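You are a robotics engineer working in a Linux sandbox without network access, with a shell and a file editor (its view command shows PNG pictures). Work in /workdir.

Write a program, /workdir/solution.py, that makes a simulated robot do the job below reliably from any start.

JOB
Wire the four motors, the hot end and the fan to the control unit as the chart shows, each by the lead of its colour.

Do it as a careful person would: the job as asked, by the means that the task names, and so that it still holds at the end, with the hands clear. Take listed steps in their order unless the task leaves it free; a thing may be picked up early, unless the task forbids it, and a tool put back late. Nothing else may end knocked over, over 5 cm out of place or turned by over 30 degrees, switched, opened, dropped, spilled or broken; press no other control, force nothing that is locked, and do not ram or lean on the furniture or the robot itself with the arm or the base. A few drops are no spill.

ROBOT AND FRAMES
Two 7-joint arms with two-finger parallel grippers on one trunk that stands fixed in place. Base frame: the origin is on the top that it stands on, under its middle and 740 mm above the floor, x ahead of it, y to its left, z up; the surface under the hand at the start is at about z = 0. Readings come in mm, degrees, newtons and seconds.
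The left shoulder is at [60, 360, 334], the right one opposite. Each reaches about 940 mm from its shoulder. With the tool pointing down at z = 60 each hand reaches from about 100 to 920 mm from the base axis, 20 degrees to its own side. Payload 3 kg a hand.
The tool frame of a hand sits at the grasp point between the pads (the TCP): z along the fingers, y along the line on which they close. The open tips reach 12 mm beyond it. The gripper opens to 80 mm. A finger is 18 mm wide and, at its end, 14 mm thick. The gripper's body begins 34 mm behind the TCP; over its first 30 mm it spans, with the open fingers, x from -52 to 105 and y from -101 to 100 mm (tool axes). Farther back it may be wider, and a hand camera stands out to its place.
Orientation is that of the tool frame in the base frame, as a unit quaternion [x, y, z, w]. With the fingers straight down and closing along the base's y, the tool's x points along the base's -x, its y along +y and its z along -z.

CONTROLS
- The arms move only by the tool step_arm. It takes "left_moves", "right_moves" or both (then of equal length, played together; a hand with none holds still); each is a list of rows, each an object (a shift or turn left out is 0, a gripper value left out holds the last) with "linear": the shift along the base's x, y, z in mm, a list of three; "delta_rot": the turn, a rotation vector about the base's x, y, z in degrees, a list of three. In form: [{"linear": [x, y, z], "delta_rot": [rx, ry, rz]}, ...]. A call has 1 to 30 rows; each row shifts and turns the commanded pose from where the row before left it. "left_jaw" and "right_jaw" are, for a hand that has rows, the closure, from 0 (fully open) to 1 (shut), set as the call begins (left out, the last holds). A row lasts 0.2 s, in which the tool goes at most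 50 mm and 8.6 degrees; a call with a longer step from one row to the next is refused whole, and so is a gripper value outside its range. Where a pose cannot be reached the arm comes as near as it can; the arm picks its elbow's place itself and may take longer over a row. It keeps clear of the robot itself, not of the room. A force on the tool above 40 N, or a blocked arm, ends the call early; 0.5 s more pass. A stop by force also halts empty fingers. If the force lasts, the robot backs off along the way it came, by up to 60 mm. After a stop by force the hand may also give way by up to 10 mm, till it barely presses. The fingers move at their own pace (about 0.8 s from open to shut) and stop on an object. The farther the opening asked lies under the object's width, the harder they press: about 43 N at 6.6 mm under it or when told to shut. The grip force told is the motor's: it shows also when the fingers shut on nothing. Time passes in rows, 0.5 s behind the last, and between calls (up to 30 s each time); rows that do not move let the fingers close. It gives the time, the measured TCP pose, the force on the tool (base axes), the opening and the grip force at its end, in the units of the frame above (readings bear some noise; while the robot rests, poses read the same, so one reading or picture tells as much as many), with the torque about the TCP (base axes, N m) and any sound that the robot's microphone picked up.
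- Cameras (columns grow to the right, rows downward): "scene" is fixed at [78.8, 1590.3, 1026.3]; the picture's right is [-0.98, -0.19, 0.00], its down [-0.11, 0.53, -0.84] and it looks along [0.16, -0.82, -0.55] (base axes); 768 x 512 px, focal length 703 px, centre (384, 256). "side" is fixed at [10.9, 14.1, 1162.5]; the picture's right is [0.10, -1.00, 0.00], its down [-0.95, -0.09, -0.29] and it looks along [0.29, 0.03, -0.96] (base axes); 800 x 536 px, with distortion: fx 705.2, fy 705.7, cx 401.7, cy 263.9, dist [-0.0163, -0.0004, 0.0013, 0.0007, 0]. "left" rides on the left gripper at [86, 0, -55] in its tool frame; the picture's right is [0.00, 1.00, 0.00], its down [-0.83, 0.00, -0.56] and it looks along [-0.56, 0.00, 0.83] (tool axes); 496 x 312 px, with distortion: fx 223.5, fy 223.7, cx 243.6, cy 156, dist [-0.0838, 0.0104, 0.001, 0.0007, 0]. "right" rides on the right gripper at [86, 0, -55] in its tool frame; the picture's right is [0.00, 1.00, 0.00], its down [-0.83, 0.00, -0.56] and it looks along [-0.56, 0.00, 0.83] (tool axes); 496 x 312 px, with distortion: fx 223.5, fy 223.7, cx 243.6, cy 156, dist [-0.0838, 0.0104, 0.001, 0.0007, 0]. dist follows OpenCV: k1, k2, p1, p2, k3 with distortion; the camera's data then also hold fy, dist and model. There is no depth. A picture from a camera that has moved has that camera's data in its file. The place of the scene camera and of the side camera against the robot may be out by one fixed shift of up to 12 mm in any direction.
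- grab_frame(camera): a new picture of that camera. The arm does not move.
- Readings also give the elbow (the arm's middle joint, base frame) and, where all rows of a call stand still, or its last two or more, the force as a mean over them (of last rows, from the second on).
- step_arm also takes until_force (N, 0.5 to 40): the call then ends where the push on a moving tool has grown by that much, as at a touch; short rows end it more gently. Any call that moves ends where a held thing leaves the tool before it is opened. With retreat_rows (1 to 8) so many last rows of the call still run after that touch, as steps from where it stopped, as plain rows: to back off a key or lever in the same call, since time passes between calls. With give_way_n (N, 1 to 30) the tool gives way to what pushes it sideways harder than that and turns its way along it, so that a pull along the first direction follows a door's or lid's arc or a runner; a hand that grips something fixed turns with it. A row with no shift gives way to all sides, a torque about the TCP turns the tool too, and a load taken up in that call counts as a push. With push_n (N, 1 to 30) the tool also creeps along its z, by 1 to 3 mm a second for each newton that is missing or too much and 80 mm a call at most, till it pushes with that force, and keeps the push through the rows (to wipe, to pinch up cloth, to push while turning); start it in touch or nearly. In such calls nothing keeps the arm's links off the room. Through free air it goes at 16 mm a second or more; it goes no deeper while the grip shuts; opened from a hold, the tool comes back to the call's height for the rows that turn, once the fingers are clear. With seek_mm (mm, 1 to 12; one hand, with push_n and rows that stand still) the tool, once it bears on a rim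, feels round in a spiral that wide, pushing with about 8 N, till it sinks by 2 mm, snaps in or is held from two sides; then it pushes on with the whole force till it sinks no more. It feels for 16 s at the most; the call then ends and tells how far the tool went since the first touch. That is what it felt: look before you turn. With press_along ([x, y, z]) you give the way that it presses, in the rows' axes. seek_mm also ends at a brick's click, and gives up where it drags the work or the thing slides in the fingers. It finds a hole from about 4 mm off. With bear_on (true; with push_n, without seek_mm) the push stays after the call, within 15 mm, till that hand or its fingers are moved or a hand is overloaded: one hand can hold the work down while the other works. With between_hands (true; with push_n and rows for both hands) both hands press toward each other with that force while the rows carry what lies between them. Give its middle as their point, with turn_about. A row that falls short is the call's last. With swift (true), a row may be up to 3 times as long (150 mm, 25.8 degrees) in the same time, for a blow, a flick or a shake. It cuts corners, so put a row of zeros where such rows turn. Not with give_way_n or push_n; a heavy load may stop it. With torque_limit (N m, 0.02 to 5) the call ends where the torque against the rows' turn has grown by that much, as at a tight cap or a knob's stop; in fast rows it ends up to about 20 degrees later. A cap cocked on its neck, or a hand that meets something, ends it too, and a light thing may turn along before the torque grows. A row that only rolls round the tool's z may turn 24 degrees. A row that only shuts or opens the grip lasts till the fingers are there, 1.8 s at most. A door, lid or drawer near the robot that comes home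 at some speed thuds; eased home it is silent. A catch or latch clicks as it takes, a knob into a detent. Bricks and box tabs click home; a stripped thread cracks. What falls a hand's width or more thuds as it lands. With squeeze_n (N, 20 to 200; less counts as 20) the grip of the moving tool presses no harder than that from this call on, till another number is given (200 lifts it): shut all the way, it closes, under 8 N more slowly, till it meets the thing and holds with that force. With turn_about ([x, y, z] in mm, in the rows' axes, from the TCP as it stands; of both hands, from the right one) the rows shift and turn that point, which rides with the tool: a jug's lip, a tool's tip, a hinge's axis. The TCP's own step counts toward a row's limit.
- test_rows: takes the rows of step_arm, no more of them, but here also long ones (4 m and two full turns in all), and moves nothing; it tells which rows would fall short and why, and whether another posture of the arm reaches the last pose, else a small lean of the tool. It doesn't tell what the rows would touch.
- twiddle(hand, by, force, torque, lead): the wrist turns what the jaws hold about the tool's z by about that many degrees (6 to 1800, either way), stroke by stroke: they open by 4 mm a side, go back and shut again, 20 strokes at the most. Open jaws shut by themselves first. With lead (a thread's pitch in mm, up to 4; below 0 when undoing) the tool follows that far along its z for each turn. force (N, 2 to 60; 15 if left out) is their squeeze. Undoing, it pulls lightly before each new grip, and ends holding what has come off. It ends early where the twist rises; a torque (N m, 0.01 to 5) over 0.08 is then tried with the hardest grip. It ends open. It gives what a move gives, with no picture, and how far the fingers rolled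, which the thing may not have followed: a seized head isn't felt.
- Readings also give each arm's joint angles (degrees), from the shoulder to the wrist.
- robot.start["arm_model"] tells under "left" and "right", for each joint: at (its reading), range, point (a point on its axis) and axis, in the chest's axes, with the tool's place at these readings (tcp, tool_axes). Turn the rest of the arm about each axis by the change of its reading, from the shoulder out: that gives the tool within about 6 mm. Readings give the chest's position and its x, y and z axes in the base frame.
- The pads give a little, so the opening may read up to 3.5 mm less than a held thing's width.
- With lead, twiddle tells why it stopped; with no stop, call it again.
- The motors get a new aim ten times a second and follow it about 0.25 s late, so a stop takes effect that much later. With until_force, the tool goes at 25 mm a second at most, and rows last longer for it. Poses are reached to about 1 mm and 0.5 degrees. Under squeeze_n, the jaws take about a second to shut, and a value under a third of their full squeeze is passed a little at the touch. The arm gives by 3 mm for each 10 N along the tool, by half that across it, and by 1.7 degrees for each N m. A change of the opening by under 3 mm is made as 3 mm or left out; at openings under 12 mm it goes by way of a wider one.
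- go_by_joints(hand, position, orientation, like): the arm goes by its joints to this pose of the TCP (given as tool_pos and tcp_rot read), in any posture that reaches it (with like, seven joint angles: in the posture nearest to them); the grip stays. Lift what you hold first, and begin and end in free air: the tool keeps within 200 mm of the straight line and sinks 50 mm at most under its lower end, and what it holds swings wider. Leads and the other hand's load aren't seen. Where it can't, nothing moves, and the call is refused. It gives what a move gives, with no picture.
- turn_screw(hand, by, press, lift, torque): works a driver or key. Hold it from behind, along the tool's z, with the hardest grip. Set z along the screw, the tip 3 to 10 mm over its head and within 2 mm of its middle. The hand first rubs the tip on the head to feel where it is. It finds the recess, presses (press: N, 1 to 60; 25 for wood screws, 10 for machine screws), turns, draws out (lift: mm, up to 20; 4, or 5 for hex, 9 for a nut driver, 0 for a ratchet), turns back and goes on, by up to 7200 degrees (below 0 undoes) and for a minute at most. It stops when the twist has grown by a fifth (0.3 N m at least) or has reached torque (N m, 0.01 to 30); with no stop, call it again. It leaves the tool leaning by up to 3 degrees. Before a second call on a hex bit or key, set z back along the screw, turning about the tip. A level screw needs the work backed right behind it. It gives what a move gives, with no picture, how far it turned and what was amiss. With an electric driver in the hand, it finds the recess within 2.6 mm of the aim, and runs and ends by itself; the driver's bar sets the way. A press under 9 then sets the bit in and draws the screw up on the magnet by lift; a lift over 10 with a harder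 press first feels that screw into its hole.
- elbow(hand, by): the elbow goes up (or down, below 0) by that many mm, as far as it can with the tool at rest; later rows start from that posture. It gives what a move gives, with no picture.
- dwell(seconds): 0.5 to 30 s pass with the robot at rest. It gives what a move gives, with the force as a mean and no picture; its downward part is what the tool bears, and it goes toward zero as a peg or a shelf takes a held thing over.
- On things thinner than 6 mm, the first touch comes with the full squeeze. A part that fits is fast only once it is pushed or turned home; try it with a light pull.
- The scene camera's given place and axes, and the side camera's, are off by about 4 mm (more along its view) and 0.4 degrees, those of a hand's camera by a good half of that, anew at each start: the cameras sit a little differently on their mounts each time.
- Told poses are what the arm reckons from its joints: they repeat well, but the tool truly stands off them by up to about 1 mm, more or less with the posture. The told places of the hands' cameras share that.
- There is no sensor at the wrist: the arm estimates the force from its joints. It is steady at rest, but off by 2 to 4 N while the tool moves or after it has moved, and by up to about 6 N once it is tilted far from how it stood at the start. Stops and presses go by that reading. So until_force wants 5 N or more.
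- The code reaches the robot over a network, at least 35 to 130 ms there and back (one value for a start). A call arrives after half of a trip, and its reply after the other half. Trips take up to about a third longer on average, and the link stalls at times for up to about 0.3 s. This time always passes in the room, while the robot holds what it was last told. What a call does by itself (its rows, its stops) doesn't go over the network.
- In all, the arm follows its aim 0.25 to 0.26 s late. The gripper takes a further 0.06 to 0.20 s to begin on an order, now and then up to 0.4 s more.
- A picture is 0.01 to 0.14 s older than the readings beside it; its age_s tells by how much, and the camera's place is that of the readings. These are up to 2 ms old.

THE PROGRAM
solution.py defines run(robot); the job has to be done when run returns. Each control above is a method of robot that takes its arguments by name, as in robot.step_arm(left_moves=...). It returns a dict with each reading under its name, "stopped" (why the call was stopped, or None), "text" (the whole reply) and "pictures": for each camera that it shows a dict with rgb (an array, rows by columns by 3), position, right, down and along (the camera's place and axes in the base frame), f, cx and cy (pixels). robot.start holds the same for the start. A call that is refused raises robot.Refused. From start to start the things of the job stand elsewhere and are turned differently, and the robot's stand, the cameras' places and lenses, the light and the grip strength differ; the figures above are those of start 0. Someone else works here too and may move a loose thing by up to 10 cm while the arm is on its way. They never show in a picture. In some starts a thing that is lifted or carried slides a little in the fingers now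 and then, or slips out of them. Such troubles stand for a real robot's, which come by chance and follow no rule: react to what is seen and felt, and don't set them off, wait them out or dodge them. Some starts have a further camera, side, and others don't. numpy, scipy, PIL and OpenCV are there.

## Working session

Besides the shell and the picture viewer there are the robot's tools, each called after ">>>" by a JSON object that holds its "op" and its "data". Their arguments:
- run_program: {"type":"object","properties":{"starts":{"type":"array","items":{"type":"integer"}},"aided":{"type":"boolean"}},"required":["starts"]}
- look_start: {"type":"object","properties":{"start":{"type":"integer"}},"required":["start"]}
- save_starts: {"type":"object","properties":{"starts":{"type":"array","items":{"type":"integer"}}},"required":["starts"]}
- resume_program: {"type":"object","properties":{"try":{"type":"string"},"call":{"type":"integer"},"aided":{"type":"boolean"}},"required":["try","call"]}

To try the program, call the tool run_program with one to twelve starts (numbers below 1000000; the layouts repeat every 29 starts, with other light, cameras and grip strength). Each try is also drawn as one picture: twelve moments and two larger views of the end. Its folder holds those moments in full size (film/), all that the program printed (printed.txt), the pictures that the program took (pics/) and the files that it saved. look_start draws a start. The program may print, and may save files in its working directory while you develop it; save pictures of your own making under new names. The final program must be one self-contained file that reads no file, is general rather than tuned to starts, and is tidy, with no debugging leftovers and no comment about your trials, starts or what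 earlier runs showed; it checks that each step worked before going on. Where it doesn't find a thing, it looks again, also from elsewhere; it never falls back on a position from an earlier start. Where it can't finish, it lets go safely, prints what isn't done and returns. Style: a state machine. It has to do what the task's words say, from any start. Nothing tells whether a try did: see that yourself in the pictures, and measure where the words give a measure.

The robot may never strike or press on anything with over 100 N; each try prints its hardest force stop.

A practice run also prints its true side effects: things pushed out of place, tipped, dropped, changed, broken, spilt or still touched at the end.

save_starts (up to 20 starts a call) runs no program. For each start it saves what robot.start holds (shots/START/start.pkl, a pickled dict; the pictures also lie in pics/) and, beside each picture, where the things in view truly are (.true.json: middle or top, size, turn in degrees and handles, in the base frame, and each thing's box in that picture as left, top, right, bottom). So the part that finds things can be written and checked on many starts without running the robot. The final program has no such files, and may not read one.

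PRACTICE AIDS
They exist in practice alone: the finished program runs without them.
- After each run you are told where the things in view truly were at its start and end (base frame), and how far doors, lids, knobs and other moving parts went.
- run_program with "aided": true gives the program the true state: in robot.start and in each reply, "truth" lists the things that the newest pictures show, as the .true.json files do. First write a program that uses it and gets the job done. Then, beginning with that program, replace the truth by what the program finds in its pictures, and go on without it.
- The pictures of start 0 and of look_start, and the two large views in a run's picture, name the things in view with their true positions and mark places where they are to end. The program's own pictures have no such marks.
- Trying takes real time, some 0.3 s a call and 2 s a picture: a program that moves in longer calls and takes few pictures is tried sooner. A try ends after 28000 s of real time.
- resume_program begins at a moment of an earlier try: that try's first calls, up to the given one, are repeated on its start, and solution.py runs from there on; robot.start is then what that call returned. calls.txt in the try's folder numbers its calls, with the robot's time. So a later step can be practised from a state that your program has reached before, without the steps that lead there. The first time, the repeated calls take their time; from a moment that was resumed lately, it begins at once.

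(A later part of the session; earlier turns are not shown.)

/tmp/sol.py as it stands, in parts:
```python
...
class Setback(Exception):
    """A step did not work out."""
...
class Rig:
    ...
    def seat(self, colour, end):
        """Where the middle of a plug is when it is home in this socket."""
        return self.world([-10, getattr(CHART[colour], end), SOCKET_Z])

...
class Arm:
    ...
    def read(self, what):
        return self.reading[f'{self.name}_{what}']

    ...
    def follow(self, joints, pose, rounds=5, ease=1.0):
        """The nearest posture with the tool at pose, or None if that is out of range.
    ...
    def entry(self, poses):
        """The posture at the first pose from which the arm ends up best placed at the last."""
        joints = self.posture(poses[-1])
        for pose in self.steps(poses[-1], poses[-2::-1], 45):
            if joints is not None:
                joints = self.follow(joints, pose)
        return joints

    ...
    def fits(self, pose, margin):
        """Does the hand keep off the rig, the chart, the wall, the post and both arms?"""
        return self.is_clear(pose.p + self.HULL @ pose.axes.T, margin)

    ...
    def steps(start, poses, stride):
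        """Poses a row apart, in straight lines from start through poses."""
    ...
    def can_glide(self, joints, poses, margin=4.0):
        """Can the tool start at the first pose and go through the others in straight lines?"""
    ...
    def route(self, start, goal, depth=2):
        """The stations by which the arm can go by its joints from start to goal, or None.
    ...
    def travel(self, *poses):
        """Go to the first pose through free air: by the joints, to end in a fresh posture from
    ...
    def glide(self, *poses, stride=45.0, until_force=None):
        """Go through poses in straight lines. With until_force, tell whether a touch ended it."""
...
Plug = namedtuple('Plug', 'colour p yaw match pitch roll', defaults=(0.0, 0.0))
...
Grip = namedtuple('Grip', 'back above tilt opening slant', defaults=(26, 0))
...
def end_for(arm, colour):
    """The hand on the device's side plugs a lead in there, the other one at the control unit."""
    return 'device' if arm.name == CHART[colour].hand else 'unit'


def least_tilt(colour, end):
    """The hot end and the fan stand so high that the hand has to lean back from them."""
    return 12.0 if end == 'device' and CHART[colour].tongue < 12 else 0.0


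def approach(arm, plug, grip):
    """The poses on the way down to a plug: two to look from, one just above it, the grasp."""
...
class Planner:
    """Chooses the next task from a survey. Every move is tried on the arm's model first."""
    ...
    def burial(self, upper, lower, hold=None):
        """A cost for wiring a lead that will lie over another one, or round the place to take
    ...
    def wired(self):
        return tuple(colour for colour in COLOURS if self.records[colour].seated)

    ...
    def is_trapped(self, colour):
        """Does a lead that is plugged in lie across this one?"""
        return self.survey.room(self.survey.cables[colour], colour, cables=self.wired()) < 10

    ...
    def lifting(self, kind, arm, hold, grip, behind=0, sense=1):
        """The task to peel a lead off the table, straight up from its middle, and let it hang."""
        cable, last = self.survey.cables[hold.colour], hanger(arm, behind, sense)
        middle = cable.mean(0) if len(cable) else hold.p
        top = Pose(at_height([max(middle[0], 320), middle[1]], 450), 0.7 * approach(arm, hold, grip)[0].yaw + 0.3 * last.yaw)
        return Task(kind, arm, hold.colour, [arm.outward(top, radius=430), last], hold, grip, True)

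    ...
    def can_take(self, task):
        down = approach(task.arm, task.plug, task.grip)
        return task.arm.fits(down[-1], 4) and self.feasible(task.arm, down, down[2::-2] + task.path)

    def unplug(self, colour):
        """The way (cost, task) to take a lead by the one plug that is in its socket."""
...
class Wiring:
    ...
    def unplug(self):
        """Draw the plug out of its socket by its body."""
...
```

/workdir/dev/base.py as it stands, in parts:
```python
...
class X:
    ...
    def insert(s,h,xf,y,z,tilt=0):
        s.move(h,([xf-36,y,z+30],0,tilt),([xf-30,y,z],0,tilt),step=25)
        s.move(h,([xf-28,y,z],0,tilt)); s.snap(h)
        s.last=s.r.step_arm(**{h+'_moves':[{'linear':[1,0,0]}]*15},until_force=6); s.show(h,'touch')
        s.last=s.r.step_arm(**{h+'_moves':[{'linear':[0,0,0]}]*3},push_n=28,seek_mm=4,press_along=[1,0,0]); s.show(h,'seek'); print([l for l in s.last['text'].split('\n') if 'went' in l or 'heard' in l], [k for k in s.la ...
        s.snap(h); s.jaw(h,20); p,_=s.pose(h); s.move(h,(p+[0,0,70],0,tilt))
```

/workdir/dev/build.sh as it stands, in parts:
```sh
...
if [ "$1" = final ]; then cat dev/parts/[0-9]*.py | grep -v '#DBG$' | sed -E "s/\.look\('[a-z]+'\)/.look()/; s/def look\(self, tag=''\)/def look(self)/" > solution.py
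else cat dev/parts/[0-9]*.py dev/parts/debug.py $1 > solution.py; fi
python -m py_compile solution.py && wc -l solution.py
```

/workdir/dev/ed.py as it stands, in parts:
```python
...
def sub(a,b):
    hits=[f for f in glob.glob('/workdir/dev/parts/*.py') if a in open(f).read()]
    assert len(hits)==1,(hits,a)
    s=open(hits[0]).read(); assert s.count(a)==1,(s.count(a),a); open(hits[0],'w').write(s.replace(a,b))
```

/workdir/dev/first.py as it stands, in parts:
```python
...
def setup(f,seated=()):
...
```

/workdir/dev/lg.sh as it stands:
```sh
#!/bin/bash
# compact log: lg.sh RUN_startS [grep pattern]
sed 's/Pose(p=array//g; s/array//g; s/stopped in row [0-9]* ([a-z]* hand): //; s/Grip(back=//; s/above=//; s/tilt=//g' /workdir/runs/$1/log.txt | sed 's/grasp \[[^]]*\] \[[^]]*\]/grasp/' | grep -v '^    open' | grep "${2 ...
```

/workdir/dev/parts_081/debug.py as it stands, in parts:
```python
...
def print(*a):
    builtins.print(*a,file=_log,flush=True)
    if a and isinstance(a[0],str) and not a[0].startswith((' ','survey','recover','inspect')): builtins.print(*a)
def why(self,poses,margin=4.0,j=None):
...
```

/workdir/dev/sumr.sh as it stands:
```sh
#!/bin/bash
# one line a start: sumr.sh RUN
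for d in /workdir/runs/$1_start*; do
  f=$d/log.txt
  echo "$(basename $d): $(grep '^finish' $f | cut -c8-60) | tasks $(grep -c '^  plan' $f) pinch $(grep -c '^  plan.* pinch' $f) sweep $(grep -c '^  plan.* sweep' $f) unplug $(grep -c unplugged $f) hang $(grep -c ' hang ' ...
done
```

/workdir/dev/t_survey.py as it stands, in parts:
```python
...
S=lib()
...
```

>>> {"op": "run_program", "data": {"starts": [898,876,897,1160,1162,1165,1167,1169,1170,1183,1185,1188], "aided": true}}

```text
start 898: the program ran to its end; ended at 661 s after 375 calls; force stops 0; side effects: none; picture: runs/082_start898/film.png
truly, at the start (base frame, mm): red lead middle [189.0, -43.0, 3.0]; red plug middle [148.0, -222.0, 6.0], turned 167.0 degrees; red plug middle [230.0, 135.0, 6.0], turned -13.0 degrees; green lead middle [378.0, 166.0, 3.0]; green plug middle [427.0, -8.0, 6.0], turned -163.0 degrees; green plug middle [316.0, 336.0, 6.0], turned 25.0 degrees; blue lead middle [361.0, 145.0, 4.0]; blue plug middle [356.0, -35.0, 6.0], turned -171.0 degrees; blue plug middle [381.0, 326.0, 6.0], turned -3.0 degrees; yellow lead middle [322.0, -459.0, 3.0]; yellow plug middle [366.0, -636.0, 6.0], turned -167.0 degrees; yellow plug middle [267.0, -285.0, 6.0], turned 21.0 degrees; orange lead middle [303.0, -380.0, 5.0]; orange plug middle [304.0, -565.0, 6.0], turned -177.0 degrees; orange plug middle [284.0, -199.0, 6.0], turned 3.0 degrees; purple lead middle [279.0, -353.0, 3.0]
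truly, at the end (base frame, mm): red lead middle [359.0, -50.0, 19.0]; red plug middle [454.0, -10.0, 37.0], turned -91.0 degrees; red plug middle [454.0, -80.0, 36.0], turned -90.0 degrees; green lead middle [386.0, 22.0, 22.0]; green plug middle [454.0, 150.0, 36.0], turned -89.0 degrees; green plug middle [454.0, -112.0, 36.0], turned -91.0 degrees; blue lead middle [374.0, -37.0, 17.0]; blue plug middle [454.0, -144.0, 36.0], turned -91.0 degrees; blue plug middle [454.0, 70.0, 37.0], turned -89.0 degrees; yellow lead middle [374.0, -285.0, 17.0]; yellow plug middle [454.0, -390.0, 36.0], turned -91.0 degrees; yellow plug middle [454.0, -176.0, 36.0], turned -90.0 degrees; orange lead middle [386.0, -340.0, 21.0]; orange plug middle [454.0, -469.0, 36.0], turned -91.0 degrees; orange plug middle [454.0, -207.0, 36.0], turned -92.0 degrees; purple lead middle [359.0, -283.0, 17.0]
finish t 656.4 real 1142 d 90 seated 12
All six leads are wired.

start 876: the program ran to its end; ended at 722 s after 410 calls; force stops 0; side effects: none; picture: runs/082_start876/film.png
truly, at the start (base frame, mm): red lead middle [204.0, 240.0, 3.0]; red plug middle [239.0, 61.0, 6.0], turned -169.0 degrees; red plug middle [168.0, 420.0, 6.0], turned 11.0 degrees; green lead middle [412.0, 332.0, 3.0]; green plug middle [387.0, 151.0, 6.0], turned 167.0 degrees; green plug middle [436.0, 514.0, 6.0], turned -3.0 degrees; blue lead middle [426.0, 162.0, 3.0]; blue plug middle [418.0, -21.0, 6.0], turned 177.0 degrees; blue plug middle [435.0, 345.0, 6.0], turned -3.0 degrees; yellow lead middle [298.0, -256.0, 3.0]; yellow plug middle [314.0, -438.0, 6.0], turned -175.0 degrees; yellow plug middle [278.0, -76.0, 6.0], turned 4.0 degrees; orange lead middle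 [293.0, -213.0, 4.0]; orange plug middle [264.0, -393.0, 6.0], turned 173.0 degrees; orange plug middle [315.0, -33.0, 6.0], turned -5.0 degrees; purple lead middle [327.0, -108.0, 6.0]
truly, at the end (base frame, mm): red lead middle [359.0, 151.0, 19.0]; red plug middle [454.0, 190.0, 36.0], turned -91.0 degrees; red plug middle [454.0, 120.0, 37.0], turned -90.0 degrees; green lead middle [386.0, 217.0, 22.0]; green plug middle [453.0, 87.0, 36.0], turned -87.0 degrees; green plug middle [454.0, 350.0, 36.0], turned -88.0 degrees; blue lead middle [375.0, 162.0, 17.0]; blue plug middle [454.0, 270.0, 37.0], turned -90.0 degrees; blue plug middle [454.0, 56.0, 37.0], turned -90.0 degrees; yellow lead middle [373.0, -85.0, 17.0]; yellow plug middle [454.0, 23.0, 36.0], turned -87.0 degrees; yellow plug middle [454.0, -190.0, 36.0], turned -91.0 degrees; orange lead middle [385.0, -140.0, 22.0]; orange plug middle [454.0, -9.0, 36.0], turned -87.0 degrees; orange plug middle [454.0, -270.0, 36.0], turned -92.0 degrees; purple lead middle [346.0, -16.0, 27.0]
Setback: the orange lead is caught, or has slipped
Setback: the jaws stopped at 16.6 mm, so they do not have the blue plug alone
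Setback: the blue lead is caught, or has slipped
The purple lead has come off the unit.
finish t 714.2 real 1301 d 98 seated 11
Not done: purple lead at the control unit

start 897: the program ran to its end; ended at 648 s after 400 calls; force stops 0; side effects: none; picture: runs/082_start897/film.png
truly, at the start (base frame, mm): red lead middle [231.0, 355.0, 3.0]; red plug middle [216.0, 172.0, 6.0], turned 175.0 degrees; red plug middle [247.0, 537.0, 6.0], turned -5.0 degrees; green lead middle [377.0, 391.0, 3.0]; green plug middle [381.0, 208.0, 6.0], turned -179.0 degrees; green plug middle [372.0, 574.0, 6.0], turned 1.0 degrees; blue lead middle [439.0, 311.0, 3.0]; blue plug middle [399.0, 133.0, 6.0], turned 167.0 degrees; blue plug middle [479.0, 490.0, 6.0], turned -13.0 degrees; yellow lead middle [184.0, -63.0, 3.0]; yellow plug middle [198.0, -246.0, 6.0], turned -175.0 degrees; yellow plug middle [169.0, 119.0, 6.0], turned 5.0 degrees; orange lead middle [258.0, -140.0, 3.0]; orange plug middle [296.0, -319.0, 6.0], turned -168.0 degrees; orange plug middle [221.0, 39.0, 6.0], turned 12.0 degrees; purple lead middle [404.0, -190.0, 3.0]
truly, at the end (base frame, mm): red lead middle [359.0, 202.0, 19.0]; red plug middle [454.0, 240.0, 37.0], turned -91.0 degrees; red plug middle [454.0, 170.0, 36.0], turned -90.0 degrees; green lead middle [387.0, 271.0, 24.0]; green plug middle [454.0, 138.0, 36.0], turned -88.0 degrees; green plug middle [454.0, 400.0, 37.0], turned -89.0 degrees; blue lead middle [375.0, 212.0, 16.0]; blue plug middle [454.0, 106.0, 36.0], turned -89.0 degrees; blue plug middle [454.0, 320.0, 36.0], turned -90.0 degrees; yellow lead middle [373.0, -36.0, 21.0]; yellow plug middle [454.0, 74.0, 37.0], turned -89.0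 degrees; yellow plug middle [454.0, -140.0, 36.0], turned -90.0 degrees; orange lead middle [386.0, -89.0, 22.0]; orange plug middle [454.0, 41.0, 36.0], turned -88.0 degrees; orange plug middle [454.0, -220.0, 36.0], turned -90.0 degrees; purple lead middle [360.0, -35.0, 14.0]
finish t 642.9 real 1055 d 94 seated 12
All six leads are wired.

start 1160: the program ran to its end; ended at 824 s after 496 calls; force stops 0; side effects: none; picture: runs/082_start1160/film.png
truly, at the start (base frame, mm): red lead middle [380.0, 377.0, 3.0]; red plug middle [424.0, 200.0, 6.0], turned -166.0 degrees; red plug middle [328.0, 552.0, 6.0], turned 17.0 degrees; green lead middle [343.0, 344.0, 4.0]; green plug middle [296.0, 168.0, 6.0], turned 167.0 degrees; green plug middle [412.0, 513.0, 6.0], turned -26.0 degrees; blue lead middle [369.0, 210.0, 3.0]; blue plug middle [407.0, 31.0, 6.0], turned -168.0 degrees; blue plug middle [330.0, 389.0, 6.0], turned 13.0 degrees; yellow lead middle [223.0, -113.0, 3.0]; yellow plug middle [232.0, -296.0, 6.0], turned -177.0 degrees; yellow plug middle [214.0, 69.0, 6.0], turned 3.0 degrees; orange lead middle [411.0, -258.0, 3.0]; orange plug middle [382.0, -439.0, 6.0], turned 171.0 degrees; orange plug middle [442.0, -77.0, 6.0], turned -7.0 degrees; purple lead middle [448.0, -275.0, 4.0]
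truly, at the end (base frame, mm): red lead middle [359.0, 154.0, 17.0]; red plug middle [454.0, 120.0, 37.0], turned -91.0 degrees; red plug middle [454.0, 191.0, 36.0], turned -92.0 degrees; green lead middle [386.0, 221.0, 27.0]; green plug middle [454.0, 350.0, 37.0], turned -89.0 degrees; green plug middle [454.0, 88.0, 36.0], turned -90.0 degrees; blue lead middle [375.0, 163.0, 14.0]; blue plug middle [453.0, 57.0, 37.0], turned -92.0 degrees; blue plug middle [454.0, 270.0, 35.0], turned -90.0 degrees; yellow lead middle [372.0, -85.0, 23.0]; yellow plug middle [454.0, 24.0, 37.0], turned -90.0 degrees; yellow plug middle [453.0, -190.0, 37.0], turned -91.0 degrees; orange lead middle [389.0, -138.0, 16.0]; orange plug middle [454.0, -270.0, 36.0], turned -91.0 degrees; orange plug middle [454.0, -9.0, 36.0], turned -87.0 degrees; purple lead middle [361.0, -89.0, 17.0]
finish t 819.8 real 1324 d 113 seated 12
All six leads are wired.

start 1162: the program ran to its end; ended at 678 s after 403 calls; force stops 0; side effects: none; picture: runs/082_start1162/film.png
truly, at the start (base frame, mm): red lead middle [163.0, 108.0, 3.0]; red plug middle [159.0, -75.0, 6.0], turned 179.0 degrees; red plug middle [166.0, 291.0, 6.0], turned -1.0 degrees; green lead middle [429.0, 78.0, 3.0]; green plug middle [430.0, -105.0, 6.0], turned 180.0 degrees; green plug middle [429.0, 261.0, 6.0], turned -1.0 degrees; blue lead middle [442.0, 219.0, 3.0]; blue plug middle [446.0, 36.0, 6.0], turned -178.0 degrees; blue plug middle [435.0, 402.0, 6.0], turned 2.0 degrees; yellow lead middle [382.0, -390.0, 3.0]; yellow plug middle [349.0, -570.0, 6.0], turned 170.0 degrees; yellow plug middle [415.0, -210.0, 6.0], turned -10.0 degrees; orange lead middle [250.0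, -235.0, 4.0]; orange plug middle [228.0, -416.0, 6.0], turned 175.0 degrees; orange plug middle [272.0, -54.0, 6.0], turned -6.0 degrees; purple lead middle [246.0, -163.0, 3.0]
truly, at the end (base frame, mm): red lead middle [367.0, 28.0, 28.0]; red plug middle [454.0, 90.0, 36.0], turned -90.0 degrees; red plug middle [454.0, 20.0, 36.0], turned 90.0 degrees; green lead middle [390.0, 120.0, 18.0]; green plug middle [454.0, 250.0, 36.0], turned -89.0 degrees; green plug middle [454.0, -13.0, 37.0], turned -88.0 degrees; blue lead middle [374.0, 63.0, 18.0]; blue plug middle [454.0, -44.0, 36.0], turned -90.0 degrees; blue plug middle [454.0, 170.0, 37.0], turned -89.0 degrees; yellow lead middle [373.0, -186.0, 18.0]; yellow plug middle [454.0, -290.0, 36.0], turned -90.0 degrees; yellow plug middle [453.0, -77.0, 36.0], turned -87.0 degrees; orange lead middle [387.0, -238.0, 22.0]; orange plug middle [454.0, -108.0, 37.0], turned -89.0 degrees; orange plug middle [454.0, -370.0, 36.0], turned -90.0 degrees; purple lead middle [360.0, -189.0, 19.0]
finish t 674.1 real 1116 d 97 seated 12
All six leads are wired.

start 1165: the program ran to its end; ended at 588 s after 368 calls; force stops 0; side effects: none; picture: runs/082_start1165/film.png
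truly, at the start (base frame, mm): red lead middle [217.0, 79.0, 3.0]; red plug middle [189.0, -102.0, 6.0], turned 171.0 degrees; red plug middle [245.0, 260.0, 6.0], turned -9.0 degrees; green lead middle [420.0, 169.0, 3.0]; green plug middle [432.0, -14.0, 6.0], turned -176.0 degrees; green plug middle [407.0, 351.0, 6.0], turned 4.0 degrees; blue lead middle [347.0, 218.0, 3.0]; blue plug middle [336.0, 36.0, 6.0], turned 176.0 degrees; blue plug middle [359.0, 401.0, 6.0], turned -4.0 degrees; yellow lead middle [326.0, -388.0, 3.0]; yellow plug middle [376.0, -564.0, 6.0], turned -164.0 degrees; yellow plug middle [275.0, -212.0, 6.0], turned 16.0 degrees; orange lead middle [297.0, -204.0, 3.0]; orange plug middle [309.0, -388.0, 6.0], turned -171.0 degrees; orange plug middle [253.0, -26.0, 6.0], turned 9.0 degrees; purple lead middle [456.0, -268.0, 3.0]
truly, at the end (base frame, mm): red lead middle [359.0, 52.0, 19.0]; red plug middle [454.0, 90.0, 37.0], turned -91.0 degrees; red plug middle [454.0, 20.0, 36.0], turned -90.0 degrees; green lead middle [388.0, 121.0, 20.0]; green plug middle [454.0, -12.0, 36.0], turned -90.0 degrees; green plug middle [454.0, 250.0, 36.0], turned -90.0 degrees; blue lead middle [374.0, 63.0, 18.0]; blue plug middle [454.0, -44.0, 37.0], turned -90.0 degrees; blue plug middle [454.0, 170.0, 36.0], turned -90.0 degrees; yellow lead middle [371.0, -186.0, 28.0]; yellow plug middle [454.0, -290.0, 37.0], turned -90.0 degrees; yellow plug middle [454.0, -76.0, 37.0], turned -90.0 degrees; orange lead middle [383.0, -238.0, 27.0]; orange plug middle [454.0, -370.0, 36.0], turned -90.0 degrees; orange plug middle [454.0, -108.0, 37.0], turned -89.0 degrees; purple lead middle [367.0, -146.0, 24.0]
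finish t 584.2 real 975 d 93 seated 12
All six leads are wired.

start 1167: the program ran to its end; ended at 636 s after 389 calls; force stops 0; side effects: none; picture: runs/082_start1167/film.png
truly, at the start (base frame, mm): red lead middle [184.0, 156.0, 3.0]; red plug middle [189.0, -27.0, 6.0], turned -178.0 degrees; red plug middle [179.0, 339.0, 6.0], turned 2.0 degrees; green lead middle [430.0, 354.0, 3.0]; green plug middle [412.0, 172.0, 8.0], turned 175.0 degrees; green plug middle [453.0, 536.0, 6.0], turned -8.0 degrees; blue lead middle [397.0, 246.0, 3.0]; blue plug middle [413.0, 64.0, 6.0], turned -175.0 degrees; blue plug middle [382.0, 428.0, 6.0], turned 5.0 degrees; yellow lead middle [146.0, -65.0, 3.0]; yellow plug middle [164.0, -248.0, 6.0], turned -174.0 degrees; yellow plug middle [128.0, 117.0, 6.0], turned 6.0 degrees; orange lead middle [215.0, -150.0, 3.0]; orange plug middle [193.0, -332.0, 6.0], turned 173.0 degrees; orange plug middle [237.0, 31.0, 6.0], turned -7.0 degrees; purple lead middle [403.0, -197.0, 3.0]
truly, at the end (base frame, mm): red lead middle [360.0, 150.0, 21.0]; red plug middle [454.0, 190.0, 36.0], turned -91.0 degrees; red plug middle [454.0, 120.0, 36.0], turned -90.0 degrees; green lead middle [389.0, 220.0, 18.0]; green plug middle [454.0, 87.0, 36.0], turned -88.0 degrees; green plug middle [454.0, 350.0, 36.0], turned -89.0 degrees; blue lead middle [373.0, 162.0, 19.0]; blue plug middle [453.0, 56.0, 36.0], turned -90.0 degrees; blue plug middle [454.0, 270.0, 37.0], turned -89.0 degrees; yellow lead middle [372.0, -87.0, 21.0]; yellow plug middle [454.0, 23.0, 36.0], turned -87.0 degrees; yellow plug middle [454.0, -190.0, 36.0], turned -91.0 degrees; orange lead middle [386.0, -138.0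, 23.0]; orange plug middle [454.0, -8.0, 36.0], turned -89.0 degrees; orange plug middle [454.0, -270.0, 36.0], turned -91.0 degrees; purple lead middle [360.0, -85.0, 15.0]
finish t 631.0 real 1068 d 93 seated 12
All six leads are wired.

start 1169: the program ran to its end; ended at 674 s after 394 calls; force stops 0; side effects: none; picture: runs/082_start1169/film.png
truly, at the start (base frame, mm): red lead middle [212.0, 254.0, 3.0]; red plug middle [204.0, 71.0, 6.0], turned 178.0 degrees; red plug middle [219.0, 437.0, 6.0], turned -2.0 degrees; green lead middle [378.0, 390.0, 4.0]; green plug middle [407.0, 211.0, 6.0], turned -166.0 degrees; green plug middle [355.0, 570.0, 6.0], turned 9.0 degrees; blue lead middle [417.0, 299.0, 3.0]; blue plug middle [459.0, 121.0, 6.0], turned -167.0 degrees; blue plug middle [377.0, 477.0, 9.0], turned 10.0 degrees; yellow lead middle [179.0, -42.0, 3.0]; yellow plug middle [231.0, -217.0, 6.0], turned -163.0 degrees; yellow plug middle [127.0, 134.0, 6.0], turned 17.0 degrees; orange lead middle [414.0, -102.0, 3.0]; orange plug middle [418.0, -285.0, 6.0], turned -179.0 degrees; orange plug middle [411.0, 81.0, 6.0], turned 1.0 degrees; purple lead middle [328.0, -121.0, 3.0]
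truly, at the end (base frame, mm): red lead middle [359.0, 201.0, 19.0]; red plug middle [454.0, 240.0, 36.0], turned -91.0 degrees; red plug middle [454.0, 170.0, 36.0], turned -89.0 degrees; green lead middle [387.0, 270.0, 19.0]; green plug middle [453.0, 138.0, 37.0], turned -89.0 degrees; green plug middle [454.0, 400.0, 36.0], turned -88.0 degrees; blue lead middle [376.0, 211.0, 18.0]; blue plug middle [454.0, 106.0, 37.0], turned -90.0 degrees; blue plug middle [454.0, 320.0, 37.0], turned -90.0 degrees; yellow lead middle [372.0, -35.0, 23.0]; yellow plug middle [454.0, 74.0, 37.0], turned -90.0 degrees; yellow plug middle [454.0, -140.0, 37.0], turned -91.0 degrees; orange lead middle [389.0, -87.0, 17.0]; orange plug middle [454.0, -220.0, 36.0], turned -91.0 degrees; orange plug middle [454.0, 41.0, 37.0], turned -88.0 degrees; purple lead middle [360.0, -37.0, 17.0]
finish t 669.6 real 1086 d 94 seated 12
All six leads are wired.

start 1170: the program ran to its end; ended at 656 s after 390 calls; force stops 0; side effects: none; picture: runs/082_start1170/film.png
truly, at the start (base frame, mm): red lead middle [391.0, 346.0, 3.0]; red plug middle [446.0, 171.0, 6.0], turned -162.0 degrees; red plug middle [335.0, 520.0, 6.0], turned 18.0 degrees; green lead middle [238.0, 203.0, 5.0]; green plug middle [168.0, 34.0, 6.0], turned 158.0 degrees; green plug middle [296.0, 377.0, 7.0], turned -19.0 degrees; blue lead middle [340.0, 298.0, 3.0]; blue plug middle [397.0, 124.0, 6.0], turned -162.0 degrees; blue plug middle [283.0, 472.0, 6.0], turned 18.0 degrees; yellow lead middle [220.0, -74.0, 3.0]; yellow plug middle [241.0, -256.0, 6.0], turned -174.0 degrees; yellow plug middle [200.0, 107.0, 6.0], turned 6.0 degrees; orange lead middle [387.0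, -280.0, 3.0]; orange plug middle [343.0, -457.0, 6.0], turned 166.0 degrees; orange plug middle [431.0, -102.0, 6.0], turned -14.0 degrees; purple lead middle [370.0, -205.0, 3.0]
truly, at the end (base frame, mm): red lead middle [359.0, 152.0, 16.0]; red plug middle [453.0, 121.0, 36.0], turned -93.0 degrees; red plug middle [454.0, 190.0, 36.0], turned -91.0 degrees; green lead middle [385.0, 221.0, 28.0]; green plug middle [454.0, 88.0, 37.0], turned -90.0 degrees; green plug middle [454.0, 350.0, 37.0], turned -89.0 degrees; blue lead middle [375.0, 168.0, 22.0]; blue plug middle [454.0, 270.0, 36.0], turned 91.0 degrees; blue plug middle [454.0, 57.0, 36.0], turned 88.0 degrees; yellow lead middle [372.0, -85.0, 24.0]; yellow plug middle [454.0, 24.0, 36.0], turned -92.0 degrees; yellow plug middle [454.0, -190.0, 36.0], turned -90.0 degrees; orange lead middle [384.0, -137.0, 28.0]; orange plug middle [454.0, -270.0, 36.0], turned -91.0 degrees; orange plug middle [454.0, -8.0, 37.0], turned -90.0 degrees; purple lead middle [361.0, -85.0, 16.0]
finish t 651.4 real 1123 d 93 seated 12
All six leads are wired.

start 1183: the program ran to its end; ended at 799 s after 429 calls; force stops 0; side effects: none; picture: runs/082_start1183/film.png
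truly, at the start (base frame, mm): red lead middle [341.0, 72.0, 3.0]; red plug middle [401.0, -101.0, 6.0], turned -161.0 degrees; red plug middle [281.0, 245.0, 6.0], turned 19.0 degrees; green lead middle [243.0, 197.0, 3.0]; green plug middle [207.0, 16.0, 6.0], turned 163.0 degrees; green plug middle [313.0, 367.0, 6.0], turned -17.0 degrees; blue lead middle [452.0, 175.0, 3.0]; blue plug middle [428.0, -6.0, 6.0], turned 173.0 degrees; blue plug middle [475.0, 357.0, 6.0], turned -7.0 degrees; yellow lead middle [292.0, -188.0, 4.0]; yellow plug middle [248.0, -365.0, 6.0], turned 167.0 degrees; yellow plug middle [333.0, -10.0, 6.0], turned -12.0 degrees; orange lead middle [293.0, -224.0, 3.0]; orange plug middle [321.0, -405.0, 6.0], turned -171.0 degrees; orange plug middle [263.0, -44.0, 6.0], turned 9.0 degrees; purple lead middle [356.0, -290.0, 3.0]
truly, at the end (base frame, mm): red lead middle [359.0, 51.0, 20.0]; red plug middle [454.0, 90.0, 37.0], turned -91.0 degrees; red plug middle [454.0, 20.0, 36.0], turned -90.0 degrees; green lead middle [384.0, 121.0, 21.0]; green plug middle [454.0, -12.0, 36.0], turned -90.0 degrees; green plug middle [454.0, 250.0, 37.0], turned -90.0 degrees; blue lead middle [375.0, 61.0, 15.0]; blue plug middle [453.0, -45.0, 36.0], turned -88.0 degrees; blue plug middle [454.0, 170.0, 36.0], turned -90.0 degrees; yellow lead middle [372.0, -186.0, 23.0]; yellow plug middle [454.0, -76.0, 37.0], turned -89.0 degrees; yellow plug middle [454.0, -290.0, 36.0], turned -90.0 degrees; orange lead middle [387.0, -237.0, 21.0]; orange plug middle [454.0, -370.0, 36.0], turned -90.0 degrees; orange plug middle [454.0, -108.0, 37.0], turned -90.0 degrees; purple lead middle [360.0, -187.0, 17.0]
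Setback: the hand does not fit at the purple lead
finish t 793.2 real 1239 d 100 seated 12
All six leads are wired.

start 1185: the program ran to its end; ended at 784 s after 451 calls; force stops 0; side effects: none; picture: runs/082_start1185/film.png
truly, at the start (base frame, mm): red lead middle [213.0, 229.0, 3.0]; red plug middle [261.0, 52.0, 6.0], turned -165.0 degrees; red plug middle [164.0, 405.0, 6.0], turned 15.0 degrees; green lead middle [397.0, 282.0, 5.0]; green plug middle [394.0, 100.0, 6.0], turned -177.0 degrees; green plug middle [406.0, 464.0, 8.0], turned -2.0 degrees; blue lead middle [414.0, 349.0, 4.0]; blue plug middle [435.0, 168.0, 6.0], turned -174.0 degrees; blue plug middle [395.0, 530.0, 6.0], turned 6.0 degrees; yellow lead middle [353.0, -126.0, 4.0]; yellow plug middle [410.0, -299.0, 6.0], turned -159.0 degrees; yellow plug middle [304.0, 50.0, 6.0], turned 16.0 degrees; orange lead middle [390.0, -139.0, 3.0]; orange plug middle [335.0, -315.0, 6.0], turned 164.0 degrees; orange plug middle [445.0, 36.0, 6.0], turned -17.0 degrees; purple lead middle [412.0, -210.0, 4.0]
truly, at the end (base frame, mm): red lead middle [359.0, 151.0, 17.0]; red plug middle [454.0, 120.0, 36.0], turned -90.0 degrees; red plug middle [454.0, 190.0, 36.0], turned -90.0 degrees; green lead middle [389.0, 222.0, 17.0]; green plug middle [454.0, 89.0, 36.0], turned -92.0 degrees; green plug middle [454.0, 350.0, 36.0], turned -89.0 degrees; blue lead middle [372.0, 164.0, 22.0]; blue plug middle [454.0, 56.0, 36.0], turned -90.0 degrees; blue plug middle [454.0, 270.0, 36.0], turned -90.0 degrees; yellow lead middle [372.0, -85.0, 20.0]; yellow plug middle [454.0, 23.0, 36.0], turned -87.0 degrees; yellow plug middle [454.0, -190.0, 36.0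], turned -90.0 degrees; orange lead middle [386.0, -136.0, 26.0]; orange plug middle [454.0, -8.0, 36.0], turned -90.0 degrees; orange plug middle [454.0, -270.0, 36.0], turned -90.0 degrees; purple lead middle [361.0, -91.0, 15.0]
finish t 779.3 real 1331 d 107 seated 12
All six leads are wired.

start 1188: the program ran to its end; ended at 909 s after 535 calls; force stops 0; side effects: none; picture: runs/082_start1188/film.png
truly, at the start (base frame, mm): red lead middle [189.0, -43.0, 3.0]; red plug middle [148.0, -222.0, 6.0], turned 167.0 degrees; red plug middle [230.0, 135.0, 6.0], turned -13.0 degrees; green lead middle [378.0, 166.0, 3.0]; green plug middle [427.0, -8.0, 6.0], turned -163.0 degrees; green plug middle [316.0, 336.0, 6.0], turned 25.0 degrees; blue lead middle [361.0, 145.0, 4.0]; blue plug middle [356.0, -35.0, 6.0], turned -171.0 degrees; blue plug middle [381.0, 326.0, 6.0], turned -3.0 degrees; yellow lead middle [322.0, -459.0, 3.0]; yellow plug middle [366.0, -636.0, 6.0], turned -167.0 degrees; yellow plug middle [267.0, -285.0, 6.0], turned 21.0 degrees; orange lead middle [303.0, -380.0, 5.0]; orange plug middle [304.0, -565.0, 6.0], turned -177.0 degrees; orange plug middle [284.0, -199.0, 6.0], turned 3.0 degrees; purple lead middle [279.0, -353.0, 3.0]
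truly, at the end (base frame, mm): red lead middle [359.0, -49.0, 20.0]; red plug middle [454.0, -10.0, 36.0], turned -91.0 degrees; red plug middle [453.0, -80.0, 37.0], turned -90.0 degrees; green lead middle [389.0, 19.0, 18.0]; green plug middle [454.0, -113.0, 36.0], turned -88.0 degrees; green plug middle [454.0, 150.0, 36.0], turned -89.0 degrees; blue lead middle [373.0, -37.0, 19.0]; blue plug middle [453.0, 70.0, 37.0], turned -89.0 degrees; blue plug middle [454.0, -144.0, 37.0], turned -90.0 degrees; yellow lead middle [373.0, -286.0, 17.0]; yellow plug middle [454.0, -390.0, 36.0], turned -91.0 degrees; yellow plug middle [453.0, -177.0, 36.0], turned -86.0 degrees; orange lead middle [387.0, -336.0, 24.0]; orange plug middle [454.0, -470.0, 36.0], turned 89.0 degrees; orange plug middle [454.0, -208.0, 37.0], turned 90.0 degrees; purple lead middle [362.0, -253.0, 26.0]
Setback: the hand does not fit at the orange lead
Setback: the hand does not fit at the orange lead
finish t 904.1 real 1425 d 129 seated 12
All six leads are wired.
```

```bash
cd /workdir; dev/sumr.sh 082; dev/lg.sh 082_start876 . 190 | tail -75
```

```text
082_start1160: t 819.8 real 1324 d 113 seated 12 | tasks 10 pinch 2 sweep 0 unplug 0 hang 8 turn 1 seek 7 press 1 fb 0 setbacks 0 | All six leads are wired.
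082_start1162: t 674.1 real 1116 d 97 seated 12 | tasks 8 pinch 1 sweep 1 unplug 0 hang 7 turn 3 seek 4 press 0 fb 0 setbacks 0 | All six leads are wired.
082_start1165: t 584.2 real 975 d 93 seated 12 | tasks 6 pinch 1 sweep 0 unplug 0 hang 7 turn 2 seek 1 press 0 fb 0 setbacks 0 | All six leads are wired.
082_start1167: t 631.0 real 1068 d 93 seated 12 | tasks 7 pinch 2 sweep 1 unplug 0 hang 8 turn 1 seek 4 press 0 fb 0 setbacks 0 | All six leads are wired.
082_start1169: t 669.6 real 1086 d 94 seated 12 | tasks 6 pinch 1 sweep 0 unplug 0 hang 8 turn 0 seek 5 press 2 fb 0 setbacks 0 | All six leads are wired.
082_start1170: t 651.4 real 1123 d 93 seated 12 | tasks 7 pinch 3 sweep 0 unplug 0 hang 8 turn 1 seek 0 press 0 fb 0 setbacks 0 | All six leads are wired.
082_start1183: t 793.2 real 1239 d 100 seated 12 | tasks 8 pinch 1 sweep 0 unplug 0 hang 7 turn 0 seek 5 press 3 fb 0 setbacks 1 | All six leads are wired.
082_start1185: t 779.3 real 1331 d 107 seated 12 | tasks 10 pinch 1 sweep 1 unplug 0 hang 7 turn 2 seek 2 press 0 fb 1 setbacks 0 | All six leads are wired.
082_start1188: t 904.1 real 1425 d 129 seated 12 | tasks 13 pinch 3 sweep 2 unplug 0 hang 9 turn 3 seek 3 press 1 fb 0 setbacks 2 | All six leads are wired.
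082_start876: t 714.2 real 1301 d 98 seated 11 | tasks 10 pinch 0 sweep 1 unplug 0 hang 6 turn 0 seek 3 press 1 fb 0 setbacks 3 | Not done: purple lead at the control unit
082_start897: t 642.9 real 1055 d 94 seated 12 | tasks 9 pinch 2 sweep 3 unplug 0 hang 8 turn 0 seek 1 press 0 fb 1 setbacks 0 | All six leads are wired.
082_start898: t 656.4 real 1142 d 90 seated 12 | tasks 7 pinch 2 sweep 1 unplug 0 hang 8 turn 0 seek 1 press 0 fb 0 setbacks 0 | All six leads are wired.
  plug [434.9 513.    5.7] [87. -1. -0.] 0.66
    grasp [435.2 510.8  15.4] 86.6 -0.6 F [0.1, -0.6, 0.4] w 15.2  
    hang [  3. -26.  10.  88.   5. 118. 104.] [369.2 249.6 699. ] 89.8 0.2 F [-0.5, -0.8, -1.4] w 15.2  
  sight [ -7.4 -12.4  -6.5] [-17.   0.  -3.] 0.59
  near [-0.1  0.6  0.1] [-1. -2. -4.] 0.53
    caught [361.5 158.7 366.8] -95.5 -91.4 F [-0.9, -3.7, -0.8] w 15.2  
  held right [  3.5   0.1 -10.1] [-0.5  0.1 -0.6] [-0.6  0. ] 0.65 15.2
  held left [ 2.1  0.6 -9.8] [-0.2  0.6 -0.1] [-0.   0.4] 0.69 15.2
  carried [  2.   0.  -1. 162.   0.  18.   1.] [ 38.  25.  12. 123.  -9.  33.  58.]
  held left [  1.9  -0.  -10.3] [-0.2 -0.6 -0.6] [ 0.4 -0. ] 0.7 15.2
    push [-0.6 -0.2 -0.2] [451.  349.3  47.1] 0.1 -0.7 F [-18.4, -1.5, 6.0] w 15.2  snap
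  held right [  3.2  -0.4 -10.3] [-0.4 -0.4 -0.2] [-0.7  0.3] 0.7 15.2
    push [-0.8  0.5 -1. ] [451.   87.9  46.2] 0.1 -0.5 F [-12.7, -2.9, -0.2] w 15.2  snap
survey t 437.8 real 745 d 58 seated 8
  options [(228, 'blue', 'l', 'pick'), (630, 'red', 'l', 'pick'), (648, 'blue', 'l', 'pick_')]
  plan left blue pick 228 (([341., -45.]), -110) 2, 11.5, 0, opening=26, slant=0) 700 90
  plug [341.7 -47.6   5.1] [-100.   -0.   -1.] 0.68
    grasp [345.3 -45.9  19.3] -99.7 -0.1 F [4.9, -1.0, 4.2] w 16.6  
Setback: the jaws stopped at 16.6 mm, so they do not have the blue plug alone
recover t 459.4 real 795 d 62 seated 8
survey t 464.5 real 813 d 62 seated 8
  options [(337, 'blue', 'l', 'pick'), (612, 'blue', 'l', 'sweep_'), (650, 'red', 'l', 'pick'), (757, 'blue', 'l', 'pick_')]
  plan left blue pick 337 (([337., -45.]), -110) 2, 11.5, 0, opening=26, slant=0) 700 90
  plug [336.8 -46.    5.2] [-106.   -0.    0.] 0.67
    grasp [339.1 -44.3  17.7] -106.3 -0.4 F [5.3, -0.5, 2.8] w 15.3  
Setback: the blue lead is caught, or has slipped
    SOUND pop 489.6 step_arm
recover t 491.8 real 893 d 66 seated 8
survey t 495.1 real 903 d 66 seated 8
    press purple unit False [9.1 0.7 0. ] [440.7 -39.8  45. ] -0.2 0.1 F [-0.6, -0.5, -0.2] w 12.0  
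The purple lead has come off the unit.
survey t 515.4 real 919 d 68 seated 7
  options [(447, 'blue', 'l', 'pick'), (612, 'blue', 'l', 'sweep_'), (651, 'red', 'l', 'pick'), (867, 'blue', 'l', 'pick_')]
  plan left blue pick 447 (([326., -42.]), -120) 2, 11.5, 0, opening=26, slant=0) 700 90
  plug [325.  -42.8   5.2] [-113.    0.   -1.] 0.67
    grasp [325.4 -40.6  16.9] -112.8 0.3 F [-0.2, -0.4, -0.1] w 15.0  
    SOUND thud 553.7 step_arm
    hang [  7. -26.   8.  88.   3. 118. 105.] [368.8 248.8 699.7] 90.0 0.2 F [0.2, -0.7, -1.5] w 15.0  
  sight [ -8.3   7.1 -17.7] [-18.  -1.  -1.] 0.65
  near [ 0.6 -1.5  0.8] [ 2. -2. -2.] 0.59
    caught [361.8 176.2 355.7] -94.3 -92.6 F [-1.4, -3.9, -2.5] w 15.2  
  held right [ 4.  -0.3 -9.4] [-0.  -0.3  0.1] [-0.8  1. ] 0.67 15.2
  held left [  1.7   0.6 -12. ] [-0.4  0.6 -0.3] [0.  0.1] 0.73 15.0
  carried [ 14.   1.   0. 160.   1.  19.  12.] [ 35.  17.  10. 135.  -7.  28.  50.]
  held left [  1.2  -0.4 -12.3] [-0.4 -1.  -0.3] [-0.8  0.1] 0.71 15.0
    push [ 0.2 -0.2 -0.8] [452.4 269.8  48.5] 0.0 -0.6 F [-17.7, -1.9, 3.2] w 15.0  snap
  held right [ 3.6  0.2 -9.4] [-0.4  0.5 -0.1] [1.  1.3] 0.73 15.2
    push [-1.   0.8 -0.4] [450.3  55.6  45.6] 0.3 -0.5 F [-14.5, -0.9, 0.8] w 15.2  snap
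survey t 611.1 real 1134 d 79 seated 9
  options [(85, 'red', 'l', 'pick')]
  plan left red pick 85 (([240.,  61.]), -80) 2, 10.3, 0, opening=26, slant=0) 700 90
  plug [237.9  60.    5.1] [-79.   0.   0.] 0.71
    grasp [237.7  61.9  15.9] -78.3 -0.2 F [-0.1, -1.1, 1.5] w 15.2  
    hang [ 10. -26.   6.  88.   2. 118. 106.] [369.8 249.6 699.8] 89.8 0.2 F [-0.1, -0.7, -0.9] w 15.2  
  sight [  0.4 -11.4  -6.4] [-16.   0.   0.] 0.66
  near [ 0.2 -0.1  0.2] [-2. -1.  1.] 0.6
    caught [368.6 159.6 367.8] -95.8 -90.7 F [-2.2, -4.8, -1.5] w 15.2  
  held right [ 4.1 -0.  -9.1] [ 0.1 -0.   0.4] [0.2 0. ] 0.66 15.2
  held left [  1.6   0.5 -10.7] [-0.3  0.5  0.1] [-0.7  0.7] 0.73 15.2
  carried [ 24.   5.   1. 155.  -0.  20.  25.] [ 31.  11.   7. 146.  -4.  23.  41.]
  held left [  1.2   0.  -10.7] [-0.4 -0.5 -0. ] [1.2 1. ] 0.7 15.2
    push [-0.3 -0.1 -1.1] [451.9 189.4  46.3] 0.2 -0.2 F [-18.4, 1.5, 3.9] w 15.2  snap
  held right [ 3.9 -0.4 -9.4] [-0.2 -0.3 -0.3] [-1.1 -0.3] 0.73 15.2
    push [-2.6  0.2 -0. ] [448.4 119.6  46.3] 0.2 0.2 F [-18.0, -3.8, 6.1] w 15.2  
    seek [-0.8  0.6 -0.3] [2.0, 0.0, -0.4] [450.2 120.   46. ] -0.0 0.8 F [1.9, -0.3, 0.0] w 15.2 it sank and bears a snap
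survey t 694.6 real 1277 d 90 seated 11
  options []
survey t 698.8 real 1283 d 92 seated 11
  options []
survey t 703.5 real 1289 d 94 seated 11
  options []
survey t 709.3 real 1295 d 96 seated 11
  options []
finish t 714.2 real 1301 d 98 seated 11
Not done: purple lead at the control unit
```

```bash
cd /workdir; python - <<'E'
import sys; sys.path.insert(0,'dev')
from first import *
import re
src=open('dev/parts/debug.py').read(); exec(src[src.index('def why'):],S.__dict__)
job,sv=setup('runs/082_start876/d090_survey.pkl',S.COLOURS)
P=S.Planner(sv,job.arms,job.records)
for colour in S.COLOURS:
  for end in S.ENDS:
    arm=next(a for a in job.arms.values() if S.end_for(a,colour)==end)
    plug=S.Plug(colour,arm.rig.seat(colour,end),arm.rig.yaw,1)
    task=P.lifting('unplug',arm,plug,S.Grip(8,10.3,S.least_tilt(colour,end),21))
    down=S.approach(arm,plug,task.grip)
    j=arm.entry(down)
    print(colour,end,arm.name,bool(P.can_take(task)),arm.fits(down[-1],4),arm.fits(down[-1],2),arm.fits(down[-1],1),S.why(arm,[*down,*down[2::-2],*task.path],4,j))
E
python dev/svs.py "082:876:7,8,9,10,11,14" 1.6
```

```text
red device left True True True True None
red unit right False True True True ('ik', array([ 370., -250.,  700.]), -90, 0, 329, array([ 43., -26., -11.,  92.,  -5., 114., 116.]))
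green device left True True True True None
green unit right False True True True ('ik', array([ 372., -211.,  679.]), -85, 0, 346, array([ 47., -25., -10.,  94.,  -5., 110., 115.]))
blue device left True True True True None
blue unit right False True True True ('ik', array([ 370., -250.,  700.]), -90, 0, 329, array([ 42., -26., -10.,  91.,  -5., 114., 115.]))
yellow device right True True True True None
yellow unit left True True True True None
orange device right False True True True ('ik', array([ 370., -250.,  700.]), -90, 0, 329, array([ 41., -28., -11.,  94.,  -6., 114., 111.]))
orange unit left True True True True None
purple device right False True True True ('ik', array([ 367., -197.,  644.]), -76, 0, 348, array([ 64., -32., -20., 104., -11., 105., 113.]))
purple unit left True True True True None
```

View /workdir/view/a.png

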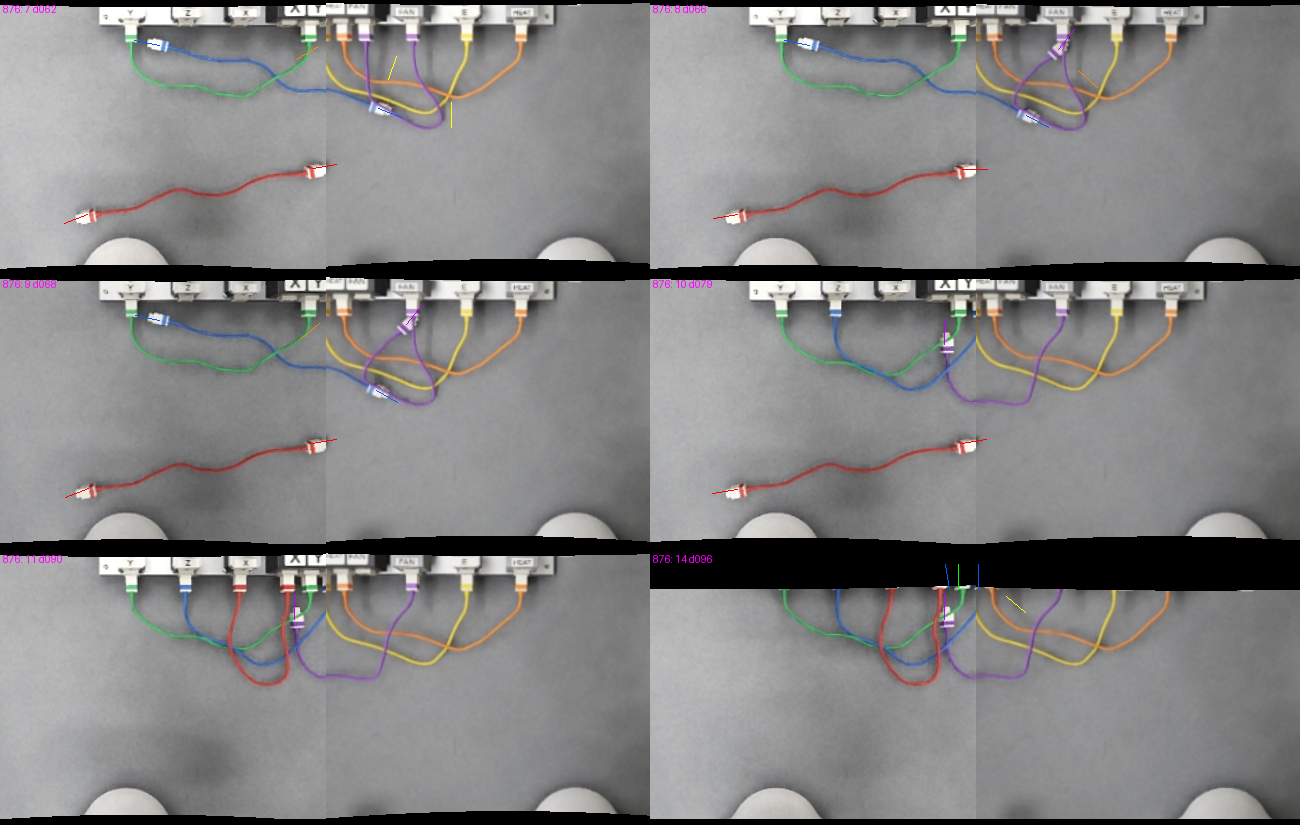

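```bash
cd /workdir; awk '{ if ($0 ~ /48[0-9]\.[0-9]|49[01]\.[0-9]/) print substr($0,1,260) }' runs/082_start876/calls.txt | head -14; grep -n "" runs/082_start876/calls.txt | sed -n 1,3p | cut -c1-200
```

```text
275 480.8 s step_arm
276 482.4 s step_arm
277 486.3 s step_arm
278 487.1 s step_arm
279 487.9 s go_by_joints
280 489.6 s step_arm
281 491.8 s step_arm
1:1 0.8 s step_arm
2:2 1.8 s step_arm
3:3 2.6 s step_arm
```

```bash
cd /workdir; cat > /tmp/e.py <<'E'
import sys; sys.path.insert(0,'/workdir/dev')
from ed import sub
sub("""        \"\"\"Raise the lead; slowly, if it has to be drawn from under one that is wired.\"\"\"
        for other in self.planner.wired():
            self.records[other].tugged |= self.planner.burial(other, self.task.colour) > 420
        if self.arm.glide(*poses, until_force=10 if self.planner.is_trapped(self.task.colour) else None):
            raise Setback(f'the {self.task.colour} lead is caught, or has slipped')
""","""        \"\"\"Raise the lead; slowly, if it has to be drawn from under one that is wired. If it
        catches, it is to go no higher.\"\"\"
        arm, colour = self.arm, self.task.colour
        for other in self.planner.wired():
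            self.records[other].tugged |= self.planner.burial(other, colour) > 420
        if arm.glide(*poses, until_force=10 if self.planner.is_trapped(colour) else None):
            self.way_back[:-1] = [arm.pose] + [pose for pose in self.way_back[:-1] if pose.p[2] < arm.pose.p[2]]
            raise Setback(f'the {colour} lead is caught, or has slipped')
""")
sub("""        if self.can_take(task):
            yield 4 *""","""        if self.can_take(task._replace(path=task.path[:1])):
            yield 4 *""")
sub("""        arm.glide(last, stride=25)
""","""        if arm.can_glide(arm.joints, [arm.pose, last], margin=0):
            arm.glide(last, stride=25)
        else:
            print('  hang by joints')  #DBG
            arm.travel(last)
""")
E
python /tmp/e.py; python - <<'E'
import sys; sys.path.insert(0,'dev')
from first import *
import re
src=open('dev/parts/debug.py').read(); exec(src[src.index('def why'):],S.__dict__)
for st in (876,897,898,1162,1160,1165):
  f=sorted(glob.glob(f'runs/082_start{st}/d*_survey.pkl'))[-2]
  job,sv=setup(f,S.COLOURS)
  P=S.Planner(sv,job.arms,job.records); out=[]
  for colour in S.COLOURS:
    for end in S.ENDS:
      job.records[colour].seated={end}
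      o=list(P.unplug(colour)); ok=bool(o)
      if ok:
        task=o[0][1]; arm=task.arm; down=S.approach(arm,task.plug,task.grip); j=arm.entry(down)
        for pose in arm.steps(down[0],[*down[1:],*down[2::-2],task.path[0]],45): j=arm.follow(j,pose)
        g=arm.can_glide(j,task.path,0); r=arm.route((task.path[0],j),(task.path[1],arm.entry(task.path[1:])))
        out.append('G' if g else 'J' if r else 'x')
      else: out.append('-')
  print(st,job.rig.origin.round(),out)
E
grep -l "y0\|xx" /dev/null; for d in runs/081_start*; do grep -h -m1 "  rig left" $d/log.txt | cut -c1-50 | sed "s|^|$d|"; done
```

```text
876 [465.  39.   0.] ['G', 'J', 'G', 'J', 'G', 'J', 'G', 'G', 'J', 'G', 'J', 'G']
897 [465.  90.   0.] ['G', 'J', 'G', '-', 'G', 'J', 'G', 'G', '-', 'G', 'J', 'G']
898 [ 463. -160.    0.] ['G', 'G', 'G', 'G', 'G', 'G', 'G', '-', 'G', '-', 'G', '-']
1162 [465. -60.   0.] ['G', 'G', 'G', 'G', 'G', 'G', 'G', 'J', 'G', 'J', 'J', 'J']
1160 [464.  40.   0.] ['G', 'J', 'G', 'J', 'G', 'J', 'G', 'G', 'J', 'G', 'J', 'G']
1165 [464. -61.   0.] ['G', 'G', 'G', 'G', 'G', 'G', 'G', 'J', 'G', 'J', 'J', 'J']
runs/081_start871  rig left 0.52 [ 462.8 -159.7    0. ] -0.07 [-0.6
runs/081_start873  rig left 0.57 [464.  -60.1   0. ] 0.12 [-1.3  2.
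runs/081_start881  rig left 0.54 [463.9  -9.8   0. ] -0.06 [-3.4  1
runs/081_start887  rig left 0.58 [463.7 -60.1   0. ] -0.1 [-1.1 -1.
runs/081_start888  rig left 0.45 [463.4  39.7   0. ] -0.15 [ 1.   3
runs/081_start889  rig left 0.52 [463.7 -59.1   0. ] 0.07 [ 1.   2.
runs/081_start890  rig left 0.5 [464.1  40.1   0. ] -0.07 [-1.3  1.
runs/081_start891  rig left 0.48 [463.7  39.9   0. ] -0.0 [ 2.9  2.
runs/081_start894  rig left 0.5 [463.6 -59.3   0. ] 0.02 [ 1.7 -3.6
runs/081_start896  rig left 0.49 [463.9  -9.4   0. ] -0.11 [-0.2 -0
runs/081_start897  rig left 0.5 [464.3  90.2   0. ] 0.05 [-0.7  0.7
runs/081_start898  rig left 0.52 [ 463.9 -159.7    0. ] 0.01 [-2.5 
```

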